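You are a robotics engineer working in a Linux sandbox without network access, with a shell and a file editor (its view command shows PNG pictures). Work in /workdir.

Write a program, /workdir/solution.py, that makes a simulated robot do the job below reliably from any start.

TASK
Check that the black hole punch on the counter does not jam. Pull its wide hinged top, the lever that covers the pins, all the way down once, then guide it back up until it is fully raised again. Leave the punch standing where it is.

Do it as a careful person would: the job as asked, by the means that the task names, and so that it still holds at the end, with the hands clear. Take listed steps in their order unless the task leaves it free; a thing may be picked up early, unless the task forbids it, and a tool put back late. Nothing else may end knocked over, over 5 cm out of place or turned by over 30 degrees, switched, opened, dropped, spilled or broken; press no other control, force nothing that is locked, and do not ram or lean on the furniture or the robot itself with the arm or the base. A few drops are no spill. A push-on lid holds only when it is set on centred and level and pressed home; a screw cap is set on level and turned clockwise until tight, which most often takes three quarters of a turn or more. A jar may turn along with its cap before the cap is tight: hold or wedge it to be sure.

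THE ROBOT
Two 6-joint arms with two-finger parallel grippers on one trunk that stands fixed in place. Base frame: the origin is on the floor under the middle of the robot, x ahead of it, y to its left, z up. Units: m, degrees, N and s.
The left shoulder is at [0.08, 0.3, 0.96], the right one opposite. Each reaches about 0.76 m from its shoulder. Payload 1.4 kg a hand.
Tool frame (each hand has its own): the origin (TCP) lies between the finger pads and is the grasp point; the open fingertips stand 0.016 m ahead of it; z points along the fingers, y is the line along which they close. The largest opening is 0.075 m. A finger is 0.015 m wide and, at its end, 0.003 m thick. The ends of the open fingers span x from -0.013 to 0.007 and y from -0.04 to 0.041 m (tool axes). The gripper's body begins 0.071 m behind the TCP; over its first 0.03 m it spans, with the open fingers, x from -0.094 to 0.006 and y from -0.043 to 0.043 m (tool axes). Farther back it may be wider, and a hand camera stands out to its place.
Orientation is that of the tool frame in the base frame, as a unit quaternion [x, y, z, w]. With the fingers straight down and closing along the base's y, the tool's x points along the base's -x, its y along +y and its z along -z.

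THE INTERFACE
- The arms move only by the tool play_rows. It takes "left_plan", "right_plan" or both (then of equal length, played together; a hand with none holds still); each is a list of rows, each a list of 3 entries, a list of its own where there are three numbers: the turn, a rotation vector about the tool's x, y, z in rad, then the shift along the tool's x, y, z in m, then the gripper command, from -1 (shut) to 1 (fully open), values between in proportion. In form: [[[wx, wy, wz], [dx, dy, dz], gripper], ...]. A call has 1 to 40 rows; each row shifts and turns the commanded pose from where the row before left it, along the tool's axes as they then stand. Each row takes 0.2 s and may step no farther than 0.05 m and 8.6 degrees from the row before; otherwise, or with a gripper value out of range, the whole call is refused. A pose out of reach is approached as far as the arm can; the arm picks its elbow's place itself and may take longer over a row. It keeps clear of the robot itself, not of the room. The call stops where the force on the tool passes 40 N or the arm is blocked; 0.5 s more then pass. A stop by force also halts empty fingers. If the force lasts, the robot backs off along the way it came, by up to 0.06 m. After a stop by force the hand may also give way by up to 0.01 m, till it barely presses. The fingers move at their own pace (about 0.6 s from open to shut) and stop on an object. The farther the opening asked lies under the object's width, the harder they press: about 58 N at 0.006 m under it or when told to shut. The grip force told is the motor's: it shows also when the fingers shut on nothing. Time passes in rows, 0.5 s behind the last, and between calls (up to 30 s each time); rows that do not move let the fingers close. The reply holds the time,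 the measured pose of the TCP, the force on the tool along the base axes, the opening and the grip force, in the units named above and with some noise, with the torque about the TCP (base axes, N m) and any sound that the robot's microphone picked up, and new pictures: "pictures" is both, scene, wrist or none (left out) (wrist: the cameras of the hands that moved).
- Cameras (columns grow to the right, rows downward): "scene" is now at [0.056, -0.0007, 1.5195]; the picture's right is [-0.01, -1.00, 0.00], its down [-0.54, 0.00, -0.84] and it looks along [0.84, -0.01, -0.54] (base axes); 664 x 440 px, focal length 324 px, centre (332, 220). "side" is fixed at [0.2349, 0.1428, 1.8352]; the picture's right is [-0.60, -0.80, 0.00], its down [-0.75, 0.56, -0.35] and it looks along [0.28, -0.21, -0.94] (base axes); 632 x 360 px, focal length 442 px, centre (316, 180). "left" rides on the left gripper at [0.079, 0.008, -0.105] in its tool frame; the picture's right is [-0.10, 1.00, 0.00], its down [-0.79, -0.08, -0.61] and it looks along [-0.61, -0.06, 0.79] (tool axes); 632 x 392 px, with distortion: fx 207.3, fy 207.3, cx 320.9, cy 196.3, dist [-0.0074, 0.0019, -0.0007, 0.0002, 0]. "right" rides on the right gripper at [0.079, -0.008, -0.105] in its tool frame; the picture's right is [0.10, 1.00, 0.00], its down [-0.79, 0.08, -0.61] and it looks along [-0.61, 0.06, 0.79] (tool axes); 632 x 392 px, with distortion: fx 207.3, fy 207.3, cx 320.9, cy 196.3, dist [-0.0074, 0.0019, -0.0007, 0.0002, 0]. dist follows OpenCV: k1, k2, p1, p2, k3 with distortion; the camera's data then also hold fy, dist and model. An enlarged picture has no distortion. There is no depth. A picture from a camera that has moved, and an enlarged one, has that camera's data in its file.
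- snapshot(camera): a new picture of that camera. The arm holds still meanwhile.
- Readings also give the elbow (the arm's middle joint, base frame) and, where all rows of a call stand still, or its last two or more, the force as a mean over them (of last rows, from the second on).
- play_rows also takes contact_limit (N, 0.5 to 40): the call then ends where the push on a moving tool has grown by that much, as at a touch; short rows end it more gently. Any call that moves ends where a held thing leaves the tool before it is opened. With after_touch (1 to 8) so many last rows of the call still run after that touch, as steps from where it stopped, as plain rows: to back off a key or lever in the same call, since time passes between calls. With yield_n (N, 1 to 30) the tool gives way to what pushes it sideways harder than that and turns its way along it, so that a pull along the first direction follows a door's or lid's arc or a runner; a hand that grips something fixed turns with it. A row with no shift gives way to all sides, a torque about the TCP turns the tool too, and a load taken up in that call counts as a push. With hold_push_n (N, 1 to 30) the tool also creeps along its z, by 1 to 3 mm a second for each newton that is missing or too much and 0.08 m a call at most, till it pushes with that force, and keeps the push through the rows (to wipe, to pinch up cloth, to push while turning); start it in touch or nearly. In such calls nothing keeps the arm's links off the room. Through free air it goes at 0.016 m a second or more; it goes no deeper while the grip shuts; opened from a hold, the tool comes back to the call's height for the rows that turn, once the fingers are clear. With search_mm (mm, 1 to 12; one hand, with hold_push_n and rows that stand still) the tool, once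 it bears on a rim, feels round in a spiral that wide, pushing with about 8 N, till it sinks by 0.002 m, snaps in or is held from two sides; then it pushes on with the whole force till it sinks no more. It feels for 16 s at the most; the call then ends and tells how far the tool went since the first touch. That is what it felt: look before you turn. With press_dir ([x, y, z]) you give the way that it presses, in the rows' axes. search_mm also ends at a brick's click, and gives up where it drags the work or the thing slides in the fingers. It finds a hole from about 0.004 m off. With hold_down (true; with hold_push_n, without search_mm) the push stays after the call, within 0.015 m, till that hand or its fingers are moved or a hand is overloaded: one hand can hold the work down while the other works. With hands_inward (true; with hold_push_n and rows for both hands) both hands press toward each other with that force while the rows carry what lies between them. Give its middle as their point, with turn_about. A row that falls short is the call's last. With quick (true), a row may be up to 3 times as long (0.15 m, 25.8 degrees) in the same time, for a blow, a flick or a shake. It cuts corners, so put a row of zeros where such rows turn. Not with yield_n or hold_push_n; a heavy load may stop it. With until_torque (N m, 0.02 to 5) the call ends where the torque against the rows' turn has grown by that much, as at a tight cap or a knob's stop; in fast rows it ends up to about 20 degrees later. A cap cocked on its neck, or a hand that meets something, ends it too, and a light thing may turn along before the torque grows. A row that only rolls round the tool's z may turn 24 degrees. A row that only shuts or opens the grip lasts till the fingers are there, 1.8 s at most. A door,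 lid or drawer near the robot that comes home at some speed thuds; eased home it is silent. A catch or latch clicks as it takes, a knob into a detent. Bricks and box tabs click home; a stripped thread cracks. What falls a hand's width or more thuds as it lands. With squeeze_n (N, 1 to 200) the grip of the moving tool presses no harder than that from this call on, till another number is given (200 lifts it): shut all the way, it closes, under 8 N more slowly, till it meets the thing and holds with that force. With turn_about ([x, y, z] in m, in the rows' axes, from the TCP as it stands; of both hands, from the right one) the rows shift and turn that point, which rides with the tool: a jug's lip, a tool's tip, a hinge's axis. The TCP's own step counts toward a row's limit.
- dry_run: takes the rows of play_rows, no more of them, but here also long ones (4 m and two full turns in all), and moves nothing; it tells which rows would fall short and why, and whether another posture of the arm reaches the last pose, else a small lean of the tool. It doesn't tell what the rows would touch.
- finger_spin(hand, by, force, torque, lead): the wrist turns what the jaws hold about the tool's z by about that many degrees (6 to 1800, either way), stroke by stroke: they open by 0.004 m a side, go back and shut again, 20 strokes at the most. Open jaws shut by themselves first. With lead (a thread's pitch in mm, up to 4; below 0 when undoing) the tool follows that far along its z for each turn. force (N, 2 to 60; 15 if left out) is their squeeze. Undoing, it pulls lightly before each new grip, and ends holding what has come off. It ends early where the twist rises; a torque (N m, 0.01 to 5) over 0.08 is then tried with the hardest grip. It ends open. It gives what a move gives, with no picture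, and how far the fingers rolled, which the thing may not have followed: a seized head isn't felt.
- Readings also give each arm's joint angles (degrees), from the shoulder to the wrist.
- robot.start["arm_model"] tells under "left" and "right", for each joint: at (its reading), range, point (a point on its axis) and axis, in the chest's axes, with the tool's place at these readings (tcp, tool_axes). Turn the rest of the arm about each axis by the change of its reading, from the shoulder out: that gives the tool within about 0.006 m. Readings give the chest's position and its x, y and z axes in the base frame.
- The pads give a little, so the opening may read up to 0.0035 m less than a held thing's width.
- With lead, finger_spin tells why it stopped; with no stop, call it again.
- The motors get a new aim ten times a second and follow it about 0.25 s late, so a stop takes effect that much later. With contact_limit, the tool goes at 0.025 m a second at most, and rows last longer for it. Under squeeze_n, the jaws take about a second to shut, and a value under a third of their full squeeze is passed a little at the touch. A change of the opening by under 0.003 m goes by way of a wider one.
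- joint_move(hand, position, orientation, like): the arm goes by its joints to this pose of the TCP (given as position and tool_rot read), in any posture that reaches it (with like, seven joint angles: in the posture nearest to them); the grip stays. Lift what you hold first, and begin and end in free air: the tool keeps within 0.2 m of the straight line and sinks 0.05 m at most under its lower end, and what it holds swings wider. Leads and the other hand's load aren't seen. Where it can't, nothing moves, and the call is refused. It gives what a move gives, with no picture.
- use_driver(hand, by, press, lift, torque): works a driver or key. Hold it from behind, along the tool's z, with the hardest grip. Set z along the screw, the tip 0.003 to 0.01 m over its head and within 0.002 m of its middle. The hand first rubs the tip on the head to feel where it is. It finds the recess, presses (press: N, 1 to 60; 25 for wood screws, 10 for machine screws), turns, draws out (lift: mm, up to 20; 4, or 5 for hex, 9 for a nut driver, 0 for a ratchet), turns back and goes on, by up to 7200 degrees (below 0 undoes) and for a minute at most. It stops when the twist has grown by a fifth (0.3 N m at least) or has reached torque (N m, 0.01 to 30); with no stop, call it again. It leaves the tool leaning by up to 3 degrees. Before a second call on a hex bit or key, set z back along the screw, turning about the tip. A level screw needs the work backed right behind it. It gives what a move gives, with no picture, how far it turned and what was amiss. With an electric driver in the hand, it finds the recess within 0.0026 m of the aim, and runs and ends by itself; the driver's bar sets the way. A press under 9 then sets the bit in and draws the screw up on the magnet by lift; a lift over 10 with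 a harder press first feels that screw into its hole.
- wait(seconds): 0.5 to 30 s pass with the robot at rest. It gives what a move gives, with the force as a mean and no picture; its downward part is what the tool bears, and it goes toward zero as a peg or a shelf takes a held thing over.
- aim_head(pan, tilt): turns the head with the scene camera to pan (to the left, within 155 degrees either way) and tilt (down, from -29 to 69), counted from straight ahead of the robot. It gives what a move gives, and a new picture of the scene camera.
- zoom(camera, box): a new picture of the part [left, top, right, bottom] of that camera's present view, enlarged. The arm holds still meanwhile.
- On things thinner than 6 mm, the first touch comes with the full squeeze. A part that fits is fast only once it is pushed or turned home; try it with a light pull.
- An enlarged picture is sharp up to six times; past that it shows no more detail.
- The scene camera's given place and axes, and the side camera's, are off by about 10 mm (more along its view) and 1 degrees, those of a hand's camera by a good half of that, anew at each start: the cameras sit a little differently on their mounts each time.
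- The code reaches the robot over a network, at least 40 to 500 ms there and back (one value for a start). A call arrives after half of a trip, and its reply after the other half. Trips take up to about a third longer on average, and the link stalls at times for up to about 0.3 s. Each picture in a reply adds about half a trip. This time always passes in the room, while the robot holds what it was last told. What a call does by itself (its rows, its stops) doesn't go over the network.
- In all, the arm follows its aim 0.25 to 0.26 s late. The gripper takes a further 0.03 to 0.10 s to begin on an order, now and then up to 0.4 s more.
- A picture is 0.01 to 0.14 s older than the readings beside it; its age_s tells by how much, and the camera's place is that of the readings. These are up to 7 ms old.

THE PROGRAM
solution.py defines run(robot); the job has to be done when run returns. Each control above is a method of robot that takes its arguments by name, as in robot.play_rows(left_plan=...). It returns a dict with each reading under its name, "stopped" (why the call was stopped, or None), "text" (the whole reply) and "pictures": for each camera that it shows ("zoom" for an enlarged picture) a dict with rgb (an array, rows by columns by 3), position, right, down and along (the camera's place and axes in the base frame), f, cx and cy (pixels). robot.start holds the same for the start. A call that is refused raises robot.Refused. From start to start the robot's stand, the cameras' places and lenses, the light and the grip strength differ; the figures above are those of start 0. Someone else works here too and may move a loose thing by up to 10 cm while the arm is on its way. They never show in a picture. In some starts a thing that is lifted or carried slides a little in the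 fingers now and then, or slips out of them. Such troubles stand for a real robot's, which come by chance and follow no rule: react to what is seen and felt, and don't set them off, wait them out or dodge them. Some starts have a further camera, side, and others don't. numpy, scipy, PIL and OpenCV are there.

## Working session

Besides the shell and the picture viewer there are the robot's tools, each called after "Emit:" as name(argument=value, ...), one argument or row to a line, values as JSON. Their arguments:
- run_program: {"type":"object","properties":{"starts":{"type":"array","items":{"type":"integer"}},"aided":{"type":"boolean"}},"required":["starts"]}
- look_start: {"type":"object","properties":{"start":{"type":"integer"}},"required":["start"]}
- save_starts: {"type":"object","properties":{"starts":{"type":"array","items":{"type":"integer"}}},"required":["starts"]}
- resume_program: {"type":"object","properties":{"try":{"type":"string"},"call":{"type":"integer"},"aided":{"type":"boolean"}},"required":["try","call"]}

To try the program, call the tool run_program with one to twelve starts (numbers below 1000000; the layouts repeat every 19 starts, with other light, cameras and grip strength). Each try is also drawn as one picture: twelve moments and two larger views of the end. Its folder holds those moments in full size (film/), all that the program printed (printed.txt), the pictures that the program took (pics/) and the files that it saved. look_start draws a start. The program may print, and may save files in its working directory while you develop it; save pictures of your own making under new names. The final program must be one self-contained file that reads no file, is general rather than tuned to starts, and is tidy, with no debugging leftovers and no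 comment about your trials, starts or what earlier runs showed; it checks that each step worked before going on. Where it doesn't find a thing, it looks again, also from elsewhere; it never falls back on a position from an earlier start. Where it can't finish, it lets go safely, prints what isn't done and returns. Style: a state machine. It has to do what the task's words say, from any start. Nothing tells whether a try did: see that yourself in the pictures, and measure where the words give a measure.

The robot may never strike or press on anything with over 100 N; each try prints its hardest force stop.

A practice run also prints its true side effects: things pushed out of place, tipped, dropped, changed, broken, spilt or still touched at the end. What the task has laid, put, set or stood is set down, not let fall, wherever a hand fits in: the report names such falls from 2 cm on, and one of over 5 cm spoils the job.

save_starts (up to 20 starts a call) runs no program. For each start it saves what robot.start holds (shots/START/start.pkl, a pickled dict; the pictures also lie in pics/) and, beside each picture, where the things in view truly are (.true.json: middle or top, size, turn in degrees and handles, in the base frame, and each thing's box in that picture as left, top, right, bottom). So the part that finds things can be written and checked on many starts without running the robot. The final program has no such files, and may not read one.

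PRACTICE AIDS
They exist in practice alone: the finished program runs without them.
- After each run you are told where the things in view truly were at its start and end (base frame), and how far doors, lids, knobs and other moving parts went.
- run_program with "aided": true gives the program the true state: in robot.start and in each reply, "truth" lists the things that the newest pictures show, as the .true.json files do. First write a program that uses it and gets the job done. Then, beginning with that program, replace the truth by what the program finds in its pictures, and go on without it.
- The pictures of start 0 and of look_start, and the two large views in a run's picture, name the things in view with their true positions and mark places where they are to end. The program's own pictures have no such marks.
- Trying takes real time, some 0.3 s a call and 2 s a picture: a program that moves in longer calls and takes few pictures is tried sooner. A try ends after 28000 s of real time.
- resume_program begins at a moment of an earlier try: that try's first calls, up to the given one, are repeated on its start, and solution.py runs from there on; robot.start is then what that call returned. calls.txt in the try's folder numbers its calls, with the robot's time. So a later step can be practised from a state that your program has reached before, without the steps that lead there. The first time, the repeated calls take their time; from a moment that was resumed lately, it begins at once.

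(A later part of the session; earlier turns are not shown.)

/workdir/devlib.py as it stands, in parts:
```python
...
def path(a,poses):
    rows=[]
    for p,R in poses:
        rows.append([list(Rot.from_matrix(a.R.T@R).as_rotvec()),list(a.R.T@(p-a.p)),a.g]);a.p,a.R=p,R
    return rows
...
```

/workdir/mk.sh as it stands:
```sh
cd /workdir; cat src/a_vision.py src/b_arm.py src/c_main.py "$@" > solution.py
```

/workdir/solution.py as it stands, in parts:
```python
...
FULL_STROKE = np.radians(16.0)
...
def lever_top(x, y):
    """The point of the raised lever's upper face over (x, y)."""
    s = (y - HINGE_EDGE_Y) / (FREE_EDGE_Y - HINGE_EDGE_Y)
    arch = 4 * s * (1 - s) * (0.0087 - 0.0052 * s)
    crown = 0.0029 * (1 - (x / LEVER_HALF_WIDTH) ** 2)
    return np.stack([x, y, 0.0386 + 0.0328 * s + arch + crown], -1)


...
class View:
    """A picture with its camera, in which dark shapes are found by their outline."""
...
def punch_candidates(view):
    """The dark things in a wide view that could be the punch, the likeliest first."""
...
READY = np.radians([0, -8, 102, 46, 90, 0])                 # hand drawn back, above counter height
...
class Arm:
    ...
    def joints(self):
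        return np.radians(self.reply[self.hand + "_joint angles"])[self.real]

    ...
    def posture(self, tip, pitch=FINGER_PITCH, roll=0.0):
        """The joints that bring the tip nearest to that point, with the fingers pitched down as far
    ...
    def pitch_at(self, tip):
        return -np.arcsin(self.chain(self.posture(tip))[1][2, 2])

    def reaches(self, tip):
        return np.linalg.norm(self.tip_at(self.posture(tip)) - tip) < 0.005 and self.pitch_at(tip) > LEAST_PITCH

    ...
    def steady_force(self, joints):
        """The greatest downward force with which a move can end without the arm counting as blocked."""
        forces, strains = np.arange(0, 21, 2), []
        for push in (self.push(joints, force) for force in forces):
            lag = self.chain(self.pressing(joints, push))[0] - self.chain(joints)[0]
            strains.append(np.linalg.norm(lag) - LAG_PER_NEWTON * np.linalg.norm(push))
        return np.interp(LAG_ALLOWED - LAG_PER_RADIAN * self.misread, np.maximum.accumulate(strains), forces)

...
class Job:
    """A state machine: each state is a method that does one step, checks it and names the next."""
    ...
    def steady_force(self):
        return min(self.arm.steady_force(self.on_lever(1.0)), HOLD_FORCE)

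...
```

```bash
cd /workdir && cat src/c_main.py
```

```text
# ---------------------------------------------------------------- the job

GRIP_SPOT = np.array([-0.039, -0.037])  # upper fingertip on the lever, near a corner of its free edge
GRIP_DEEPER = 0.004                     # farther along the edge it holds better, but strains the arm more
GRIP_SKEW = np.radians(21)              # the fingers point this much from along the hinge toward it
GRIP_PLAY = 0.0035
APPROACH_OPENING = 0.04
CLEARANCE = 0.011
SQUEEZE = 9.0
HOVER, NEAR, CLOSE = 0.08, 0.035, 0.018  # heights of the tip over the lever

TOUCH_FORCE = 2.0                       # the lever's spring holds this much without giving way
SPRING_FORCE = 10.0                     # and about this much at the end of its stroke
PULL_FORCES = (13.5, 16.0, 19.0)        # tried in turn until the lever is down
HOLD_FORCE = 11.5                       # keeps it there
LIGHT_FORCE = 4.5                       # keeps it a little under the top
STROKE_ROLL = np.radians(24)            # keeps the upper pad on the lever's very edge
STROKE_PITCH = np.radians(8)            # the fingers get steeper as their tips sink
BRACE = np.radians([0, 1.2, -1.6, 0, 0, 0])  # at the stop the elbow eases off, while the shoulder bears on

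GOOD_FIT, SURE_FIT = 0.75, 0.88
DOWN_FROM = FULL_STROKE - np.radians(2)
THUD_FROM = FULL_STROKE / 4
UP_TO = np.radians(1.5)
IN_PLACE = 0.025
MOVED, TURNED = 0.06, np.radians(14)    # more than the arm's readings can be off
HEAD_SWEEP = ((0, 40), (40, 40), (-40, 40), (0, 60), (0, 20), (80, 40), (-80, 40))
MOST_VISITS = 6


class Unfinished(Exception):
    """The job cannot go on."""


def stroke_share(force):
    """How far down the lever is expected under that force."""
    return np.interp(force, (TOUCH_FORCE, SPRING_FORCE), (0, 1))


class Job:
    """A state machine: each state is a method that does one step, checks it and names the next."""

    def __init__(self, robot):
        self.robot = robot
        self.arms = [Arm(robot, hand) for hand in ("right", "left")]
        self.arm = None           # the arm at work
        self.offsets = {}         # for each hand, the correction of its camera's place
        self.punch = None         # the punch's state as last seen
        self.place = None         # where it was seen before it was touched
        self.level = None         # its axes, as it stands on the counter
        self.spot = None          # where on it the tip belongs
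        self.pitch = None         # how steeply the fingers can point down there
        self.aim = None           # where the tip is sent to; once it grips, where it took hold
        self.force = 0.0          # how hard it presses down
        self.pulled = self.guided = False

    # ---- looking

    def wide_views(self):
        if self.punch is None:
            yield View(self.robot.start["pictures"]["scene"])
        for pan, tilt in HEAD_SWEEP:
            yield View(self.robot.aim_head(pan=pan, tilt=tilt)["pictures"]["scene"])
        if "side" in self.robot.start["pictures"]:
            yield View(self.robot.snapshot(camera="side")["pictures"]["side"])

    def look_closely(self, guess):
        """Turns the head to a guessed punch and fits it in an enlarged picture."""
        way = guess[:3] - self.robot.start["pictures"]["scene"]["position"]
        pan, tilt = np.degrees([np.arctan2(way[1], way[0]), np.arctan2(-way[2], np.hypot(*way[:2]))])
        reply = self.robot.aim_head(pan=float(np.clip(pan, -150, 150)), tilt=float(np.clip(tilt, -25, 68)))
        view = View(reply["pictures"]["scene"])
        half = view.size / 8
        middle = np.clip(view.pixels(guess[:3] + 0.03 * UP), half, view.size - half)
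        box = np.r_[middle - half, middle + half].astype(int).tolist()
        view = View(self.robot.zoom(camera="scene", box=box)["pictures"]["zoom"])
        _, state = view.match(punch_shape, guess, 80, (0.92, 0.96, 1.0, 1.04, 1.08))
        return view.fit(punch_shape, state, [0.05, 0.05, 0.05, 0.2, 0.01, 0.01, 0.01], 10)

    def look_by_hand(self, angle=0.0):
        """Finds the punch anew in the hand's newest picture, with the lever near that angle.
        Gives the way from the tip to its spot on the raised lever; None if the punch isn't seen."""
        arm = self.arm
        tcp, axes = arm.pose(arm.reply)
        view = View(arm.reply["pictures"][arm.hand])
        view.origin -= axes @ self.offsets[arm.hand]
        fingers = view.silhouette([piece @ axes.T + tcp for piece in finger_shape(arm.width)])
        view.hidden = cv2.dilate(fingers, np.ones((7, 7), np.uint8))
        view.hidden[int(view.pixels(tcp + axes @ FINGER_ROOT)[1]):] = 1
        fits = []
        for span, depths in ((20, (0.95, 1.0, 1.05)), (70, np.linspace(0.8, 1.2, 5)), (200, np.geomspace(0.6, 1.7, 12))):
            _, guess = view.match(punch_shape, np.r_[self.punch[:6], angle], span, depths)
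            fits.append(view.fit(punch_shape, guess, [0.02, 0.02, 0.02, 0.06, 0.06, 0.06, 0.1], 10))
            if fits[-1][0] > SURE_FIT:
                break
        share, state = max(fits, key=lambda fit: fit[0])
        if share < GOOD_FIT:
            return None
        self.punch = state
        return self.level @ (self.spot - (arm.tip_of(tcp, axes) - state[:3]) @ attitude(state))

    def seeming_turn(self):
        """The rotation vector from the punch as it was found to the punch as the hand sees it."""
        return Rotation.from_matrix(attitude(self.punch) @ self.level.T).as_rotvec()

    # ---- working the lever

    def depth(self):
        """How far the spot lies from the lever's side, along the fingers."""
        return (LEVER_HALF_WIDTH - abs(self.spot[0])) / np.cos(GRIP_SKEW)

    def standoff(self, height):
        """From the spot to a place that high, so far back that the lower finger sinks past the lever's side."""
        back = max(self.depth() + CLEARANCE - APPROACH_OPENING * np.sin(self.pitch), 0) + 0.5 * max(height - NEAR, 0)
        return height * UP - back * np.array([np.cos(self.arm.heading), np.sin(self.arm.heading), 0])

    def on_lever(self, share):
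        """The posture that holds the lever at that share of its stroke."""
        tip = self.aim + self.level @ (swing(self.spot, share * FULL_STROKE) - self.spot)
        return self.arm.posture(tip, FINGER_PITCH + share * STROKE_PITCH, share * STROKE_ROLL)

    def leg(self, goal, rows, brace=0.0):
        """The commands that follow the lever along its arc while the force goes over to the goal."""
        start, self.force = self.force, goal
        commands = []
        for share in np.arange(1, rows + 1) / rows:
            force = start + share * (goal - start)
            joints = self.on_lever(stroke_share(force))
            commands.append(self.arm.pressing(joints, self.arm.push(joints, force)) + share * brace * BRACE)
        return commands

    def stroke(self, *legs):
        """Plays the legs in one move. Gives the lever's angle as seen then; None if it isn't seen."""
        self.arm.follow([command for leg in legs for command in self.leg(*leg)], pictures="wrist")
        return None if self.look_by_hand(stroke_share(self.force) * FULL_STROKE) is None else self.punch[6]

    def steady_force(self):
        return min(self.arm.steady_force(self.on_lever(1.0)), HOLD_FORCE)

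    def let_go(self):
        """Takes the load off, opens the fingers and draws them out, back and up."""
        arm = self.arm
        if self.force > TOUCH_FORCE:
            self.stroke((0.0, 20))
        self.force, arm.squeezing, arm.opening = 0.0, False, APPROACH_OPENING
        arm.glide(arm.command, rows=1)
        self.aim = arm.tip_at(arm.joints) + self.standoff(NEAR) - 0.03 * arm.pose(arm.reply)[1][:, 2]
        arm.glide(arm.posture(self.aim), rows=8, pictures="wrist")

    def draw_back(self):
        self.arm.glide(READY, rows=14)
        self.arm.pin()

    # ---- states

    def find(self):
        for view in self.wide_views():
            for _, guess in punch_candidates(view)[:4]:
                share, state = self.look_closely(guess)
                if share > GOOD_FIT:
                    self.punch = state
                    self.level = Rotation.from_rotvec(state[3] * UP).as_matrix()
                    return self.choose_hand
        raise Unfinished("the punch is not to be seen")

    def choose_hand(self):
        """Takes the hand and the corner of the lever with the most force and the straightest wrist."""
        options = []
        for arm in self.arms:
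            for side in (1, -1):
                spot = lever_top(*GRIP_SPOT * (side, 1))
                arm.upper, arm.heading = side, self.punch[3] + np.pi / 2 - side * (np.pi / 2 - GRIP_SKEW)
                point = self.punch[:3] + self.level @ spot
                if arm.reaches(point):
                    joints = arm.posture(point)
                    cost = (1 + abs(joints[4] - READY[4])) / arm.steady_force(joints)
                    options.append((cost, arm, side, arm.heading, spot))
        if not options:
            raise Unfinished("neither hand reaches the lever")
        _, self.arm, self.arm.upper, self.arm.heading, self.spot = min(options, key=lambda option: option[0])
        self.pitch = self.arm.pitch_at(self.punch[:3] + self.level @ self.spot)
        self.draw_back()
        return self.reach if self.arm.hand in self.offsets else self.calibrate

    def calibrate(self):
        """Learns from the sight of its own fingers how the hand's camera sits on its mount."""
        arm, reply = self.arm, self.robot.start
        for roll in np.radians([45, -45, 90, 0]):
            offset = finger_offset(View(reply["pictures"][arm.hand]), *arm.pose(reply), reply[arm.hand + "_width"])
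            if offset is not None:
                self.offsets[arm.hand] = offset
                return self.reach
            arm.glide(np.r_[READY[:5], roll], pictures="wrist")
            reply = arm.reply
        raise Unfinished("the hand's camera doesn't show the fingers")

    def reach(self):
        self.arm.opening = APPROACH_OPENING
        self.aim = self.punch[:3] + self.level @ self.spot + self.standoff(HOVER)
        self.arm.glide(self.arm.posture(self.aim), squeeze_n=SQUEEZE, pictures="wrist")
        return self.align

    def align(self):
        """Steers the tip by the hand's camera to just over its spot, unless the punch has been moved far."""
        arm = self.arm
        for _ in range(10):
            way = self.look_by_hand()
            if way is None:
                break
            miss = np.hypot(*(way + self.standoff(NEAR))[:2])
            if miss > MOVED or np.linalg.norm(self.seeming_turn()) > TURNED or not arm.reaches(self.aim + way):
                break
            if miss < 0.004 and -way[2] < (NEAR + CLOSE) / 2:
                self.aim = arm.tip_at(arm.joints) + way
                self.place = self.punch[:3]
                return self.choose_depth
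            self.aim += way + self.standoff(CLOSE if miss < 0.01 else NEAR)
            arm.glide(arm.posture(self.aim), pictures="wrist")
        return self.start_over

    def choose_depth(self):
        """The punch stands level, so its seeming lean tells how far the hand's pitch is misread.
        Fingers that are steeper than they read tend to slide out, so they take a deeper hold."""
        self.arm.misread = self.seeming_turn() @ self.arm.chain(self.arm.joints)[3][1]
        deeper = np.interp(np.degrees(self.arm.misread), (-4, 2), (GRIP_DEEPER, 0))
        spot = lever_top(self.spot[0] + self.arm.upper * deeper, self.spot[1])
        self.aim, self.spot = self.aim + self.level @ (spot - self.spot), spot
        return self.touch

    def touch(self):
        """Rests the upper finger on the lever, with the lower one under its edge."""
        arm = self.arm
        for tolerance in (0.003, 0.003, 0.004, 0.004):
            arm.glide(arm.pressing(arm.posture(self.aim), -TOUCH_FORCE * UP), pictures="wrist")
            way = self.look_by_hand()
            if way is None or np.linalg.norm(way) > 0.012:
                break
            if np.hypot(*way[:2]) < tolerance:
                self.aim[2] = arm.tip_at(arm.joints)[2]
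                return self.grip
            self.aim[:2] += 0.8 * way[:2]
            arm.glide(arm.posture(self.aim + CLOSE * UP))
        return self.try_again

    def grip(self):
        """Brings the lower finger up to the lever and squeezes lightly. The opening tells whether
        the corner lies as deep between the slanted pads as it should."""
        arm = self.arm
        arm.opening = width = self.depth() * np.sin(self.pitch) + LEVER_THICKNESS * np.cos(self.pitch)
        centred = arm.pressing(arm.posture(self.aim), -TOUCH_FORCE * UP)
        arm.opening = width + 2 * GRIP_PLAY
        arm.glide(centred, rows=3, rest=0)
        arm.squeezing = True
        arm.glide(centred, rows=4)
        if abs(arm.width - width) > 0.005:
            return self.try_again
        arm.opening = arm.width
        self.aim, self.force = arm.tip_at(arm.joints), TOUCH_FORCE
        return self.pull

    def pull(self):
        """Pulls the lever down onto its stop. It is there if it is heard to arrive, or if it is seen
        at the end of its stroke both before and after a harder pull."""
        steady, seen_down = self.steady_force(), 0
        for force in PULL_FORCES:
            angle = self.stroke((force, 12), (force, 4), (steady, 1 + int(force - steady), min(HOLD_FORCE - steady, 1)))
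            heard = "thud" in self.arm.reply["text"] and (angle is None or angle > THUD_FROM)
            seen_down += angle is not None and angle > DOWN_FROM
            if heard or seen_down == 2:
                self.pulled = True
                return self.guide_up
        raise Unfinished("the lever doesn't go all the way down; it may be jammed")

    def guide_up(self):
        """Lets the lever rise slowly between the fingers, and lifts it lightly if it stays behind.
        Near the top the grip is eased, as it would squeeze the unloaded corner out."""
        self.stroke((LIGHT_FORCE, 14))
        self.arm.squeezing, self.arm.opening = False, self.arm.width + GRIP_PLAY
        for force, rows in ((0.0, 10), (-1.0, 3), (-2.0, 3)):
            angle = self.stroke((force, rows), (force, 2))
            if angle is not None and angle < UP_TO:
                self.guided = True
                break
        return self.release

    def release(self):
        self.let_go()
        return self.verify

    def verify(self):
        """Sees that the lever stays up by itself and that the punch stands where it stood."""
        for _ in range(3):
            if self.look_by_hand() is not None and self.punch[6] < UP_TO:
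                if np.hypot(*(self.punch[:2] - self.place[:2])) > IN_PLACE:
                    raise Unfinished("the punch has not stayed in its place")
                if not self.guided:
                    raise Unfinished("the lever is up again, but its spring raised it the last of the way")
                return self.finish
            self.aim += CLOSE * UP
            self.arm.glide(self.arm.posture(self.aim), pictures="wrist")
        self.guided = False
        raise Unfinished("the lever is not seen fully raised; it may be jammed")

    def finish(self):
        self.arm.glide(READY)
        print("The lever went all the way down and is fully raised again: the punch does not jam.")

    def try_again(self):
        self.let_go()
        return self.start_over

    def start_over(self):
        self.arm.glide(self.arm.posture(self.arm.tip_at(self.arm.joints) + self.standoff(HOVER)))
        self.arm.glide(READY)
        return self.find

    # ---- running

    def after_stop(self, state):
        """A stop takes the load off the arm. A lever that has been down is not pulled again."""
        self.force = 0.0
        self.pulled |= state == self.pull and "thud" in self.arm.reply["text"]
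        return self.release if self.pulled else self.try_again

    def give_up(self, reason):
        for _ in range(2 if self.arm else 0):
            with suppress(Stopped, self.robot.Refused):
                if not np.allclose(self.arm.command[:5], READY[:5], atol=0.2):
                    self.let_go()
                    self.arm.glide(READY)
                break
            self.force = 0.0
        steps = {"pulling the lever all the way down": self.pulled, "guiding it all the way back up": self.guided}
        print(f"Not finished: {reason}.", *(f"Not done: {step}." for step, done in steps.items() if not done))

    def run(self):
        state, visits = self.find, Counter()
        try:
            while state:
                visits[state] += 1
                if visits[state] > MOST_VISITS:
                    raise Unfinished("the hand gets no good hold of the lever")
                try:
                    state = state()
                except Stopped:
                    state = self.after_stop(state)
        except (Unfinished, self.robot.Refused) as reason:
            self.give_up(reason)


def run(robot):
    Job(robot).run()
```

```bash
cd /workdir && bash mk.sh && ls shots | head -30 && cat > my/choice.py <<'EOF'
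import pickle, sys, numpy as np, types
sys.path.insert(0,'/workdir')
import solution as S
from scipy.spatial.transform import Rotation
st=pickle.load(open('/workdir/shots/1/start.pkl','rb'))
robot=types.SimpleNamespace(start=st)
job=S.Job(robot)
c=S.punch_candidates(S.View(st['pictures']['scene']))[0][1]
print(c, np.degrees(c[3]))
for x in (0.57,0.62,0.67,0.72,0.77,0.82):
    row=[]
    for y in (-0.12,-0.07,-0.02,0.03,0.08,0.13):
        p=c.copy(); p[:2]=x,y
        level=Rotation.from_rotvec(p[3]*S.UP).as_matrix()
        opts=[]
        for arm in job.arms:
            for side in (1,-1):
                spot=S.lever_top(*S.GRIP_SPOT*(side,1))
                arm.upper,arm.heading=side,p[3]+np.pi/2-side*(np.pi/2-S.GRIP_SKEW)
                pt=p[:3]+level@spot
                if arm.reaches(pt):
                    j=arm.posture(pt)
                    opts.append(((1+abs(j[4]-S.READY[4]))/arm.steady_force(j),arm.hand[0],side,np.degrees(j[4]),np.degrees(arm.pitch_at(pt)),arm.steady_force(j)))
        opts.sort()
        row.append('%s%+d w%3.0f p%2.0f f%4.1f n%d'%(*opts[0][1:],len(opts)) if opts else '   ---none---        ')
    print(x,' | '.join(row))
EOF
python my/choice.py
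```

```text
0
1
10
11
12
13
14
15
16
17
18
19
1900
190000
190001
190002
1901
1902
2
20
21
3
38
39
4
40
5
57
58
59
[ 7.30113650e-01  3.61713468e-02  9.03846859e-01  9.66565667e-05
 -5.05046542e-04  4.24996777e-04  3.65279543e-04] 0.005538013336082936
0.57 r+1 w 81 p46 f17.7 n2 | r+1 w 86 p46 f16.3 n1 | r+1 w 91 p46 f15.2 n2 | r+1 w 96 p46 f14.3 n2 | l+1 w130 p46 f20.0 n2 | l+1 w128 p46 f20.0 n2
0.62 r+1 w 80 p46 f15.9 n1 | r+1 w 85 p46 f14.9 n1 | r+1 w 90 p46 f13.9 n1 | r+1 w 94 p46 f13.1 n2 | r+1 w 98 p46 f12.4 n2 | l+1 w126 p46 f20.0 n2
0.67 r+1 w 80 p46 f14.2 n1 | r+1 w 84 p46 f13.4 n1 | r+1 w 88 p46 f12.7 n1 | r+1 w 92 p46 f12.0 n2 | r+1 w 96 p46 f11.1 n2 | l+1 w127 p44 f15.5 n2
0.72 r+1 w 79 p46 f12.6 n1 | r+1 w 83 p46 f12.0 n1 | r+1 w 87 p46 f11.3 n1 | r+1 w 91 p46 f10.5 n1 | r+1 w 94 p46 f 9.5 n2 | r+1 w 98 p39 f 7.0 n2
0.77 r+1 w 79 p46 f10.9 n1 | r+1 w 82 p45 f10.2 n1 | r+1 w 86 p43 f 8.7 n1 | r+1 w 89 p39 f 7.2 n1 | r+1 w 93 p33 f 5.8 n1 | r+1 w 97 p23 f 4.5 n1
0.82 r+1 w 76 p32 f 6.6 n1 | r+1 w 80 p31 f 6.0 n1 | r+1 w 83 p27 f 5.3 n1 | r+1 w 87 p20 f 4.4 n1 |    ---none---         |    ---none---        
```

```bash
cd /workdir && cp -r src src_v3 && python - <<'EOF'
import re
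p='src/c_main.py'; s=open(p).read()
s=s.replace("cost = (1 + abs(joints[4] - READY[4])) / arm.steady_force(joints)","cost = (1 + abs(joints[4] - READY[4])) / min(arm.steady_force(joints), HOLD_FORCE)")
s=s.replace("with the most force and the straightest wrist","with force enough and the straightest wrist")
old=s[s.index("GRIP_SPOT ="):s.index("class Unfinished")]
new='''GRIP_SPOT = np.array([-0.039, -0.037])       # upper fingertip on the lever, near a corner of its free edge
GRIP_DEEPER = 0.004                          # farther along the edge it holds better, but strains the arm more
GRIP_SKEW = np.radians(21)                   # the fingers point this much from along the hinge toward it
GRIP_PLAY = 0.0035
APPROACH_OPENING = 0.04
CLEARANCE = 0.011
SQUEEZE = 9.0
HOVER, NEAR, CLOSE = 0.08, 0.035, 0.018      # heights of the tip over the lever

TOUCH_FORCE = 2.0                            # the lever's spring holds this much without giving way
SPRING_FORCE = 10.0                          # and about this much at the end of its stroke
PULL_FORCES = (13.5, 16.0, 19.0)             # tried in turn until the lever is down
HOLD_FORCE = 11.5                            # keeps it there
LIGHT_FORCE = 4.5                            # keeps it a little under the top
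STROKE_ROLL = np.radians(24)                 # keeps the upper pad on the lever's very edge
STROKE_PITCH = np.radians(8)                 # the fingers get steeper as their tips sink
BRACE = np.radians([0, 1.2, -1.6, 0, 0, 0])  # at the stop the elbow eases off, while the shoulder bears on

GOOD_FIT, SURE_FIT = 0.75, 0.88
DOWN_FROM = FULL_STROKE - np.radians(2)
THUD_FROM = FULL_STROKE / 4
UP_TO = np.radians(1.5)
IN_PLACE = 0.025
MOVED, TURNED = 0.06, np.radians(14)         # more than the arm's readings can be off
HEAD_SWEEP = ((0, 40), (40, 40), (-40, 40), (0, 60), (0, 20), (80, 40), (-80, 40))
MOST_VISITS = 6


'''
s=s.replace(old,new)
open(p,'w').write(s)
EOF
bash mk.sh && python -m pyflakes solution.py; python -c "import ast;ast.parse(open('/workdir/solution.py').read())"; awk 'length>120' solution.py; grep -n "open(\|print(" solution.py
```

```text
        rows = [[Rotation.from_matrix(axes.T @ next_axes).as_rotvec().tolist(), ((next_tcp - tcp) @ axes).tolist(), grip]
        for span, depths in ((20, (0.95, 1.0, 1.05)), (70, np.linspace(0.8, 1.2, 5)), (200, np.geomspace(0.6, 1.7, 12))):
699:        print("The lever went all the way down and is fully raised again: the punch does not jam.")
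727:        print(f"Not finished: {reason}.", *(f"Not done: {step}." for step, done in steps.items() if not done))
python3.13: No module named pyflakes
```

```bash
cd /workdir && python - <<'EOF'
p='src/b_arm.py'; s=open(p).read()
s=s.replace('''        rows = [[Rotation.from_matrix(axes.T @ next_axes).as_rotvec().tolist(), ((next_tcp - tcp) @ axes).tolist(), grip]
                for (tcp, axes), (next_tcp, next_axes) in zip(poses, poses[1:])]''','''        rows = [[Rotation.from_matrix(axes.T @ new_axes).as_rotvec().tolist(), ((new_tcp - tcp) @ axes).tolist(), grip]
                for (tcp, axes), (new_tcp, new_axes) in zip(poses, poses[1:])]''')
open(p,'w').write(s)
p='src/c_main.py'; s=open(p).read()
s=s.replace('''        for span, depths in ((20, (0.95, 1.0, 1.05)), (70, np.linspace(0.8, 1.2, 5)), (200, np.geomspace(0.6, 1.7, 12))):''','''        for span, depths in SEARCHES:''')
s=s.replace('''HEAD_SWEEP = (''','''SEARCHES = ((20, (0.95, 1.0, 1.05)), (70, np.linspace(0.8, 1.2, 5)), (200, np.geomspace(0.6, 1.7, 12)))
HEAD_SWEEP = (''')
open(p,'w').write(s)
EOF
bash mk.sh; awk 'length>120' solution.py; python - <<'EOF'
import ast,re
src=open('/workdir/solution.py').read()
t=ast.parse(src)
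names=[]
for n in ast.walk(t):
    if isinstance(n,(ast.FunctionDef,ast.ClassDef)): names.append(n.name)
for n in t.body:
    if isinstance(n,ast.Assign):
        for x in ast.walk(n.targets[0]):
            if isinstance(x,ast.Name): names.append(x.id)
print([n for n in names if len(re.findall(r'\b'+n+r'\b',src))<2])
EOF
```

```text
[]
```

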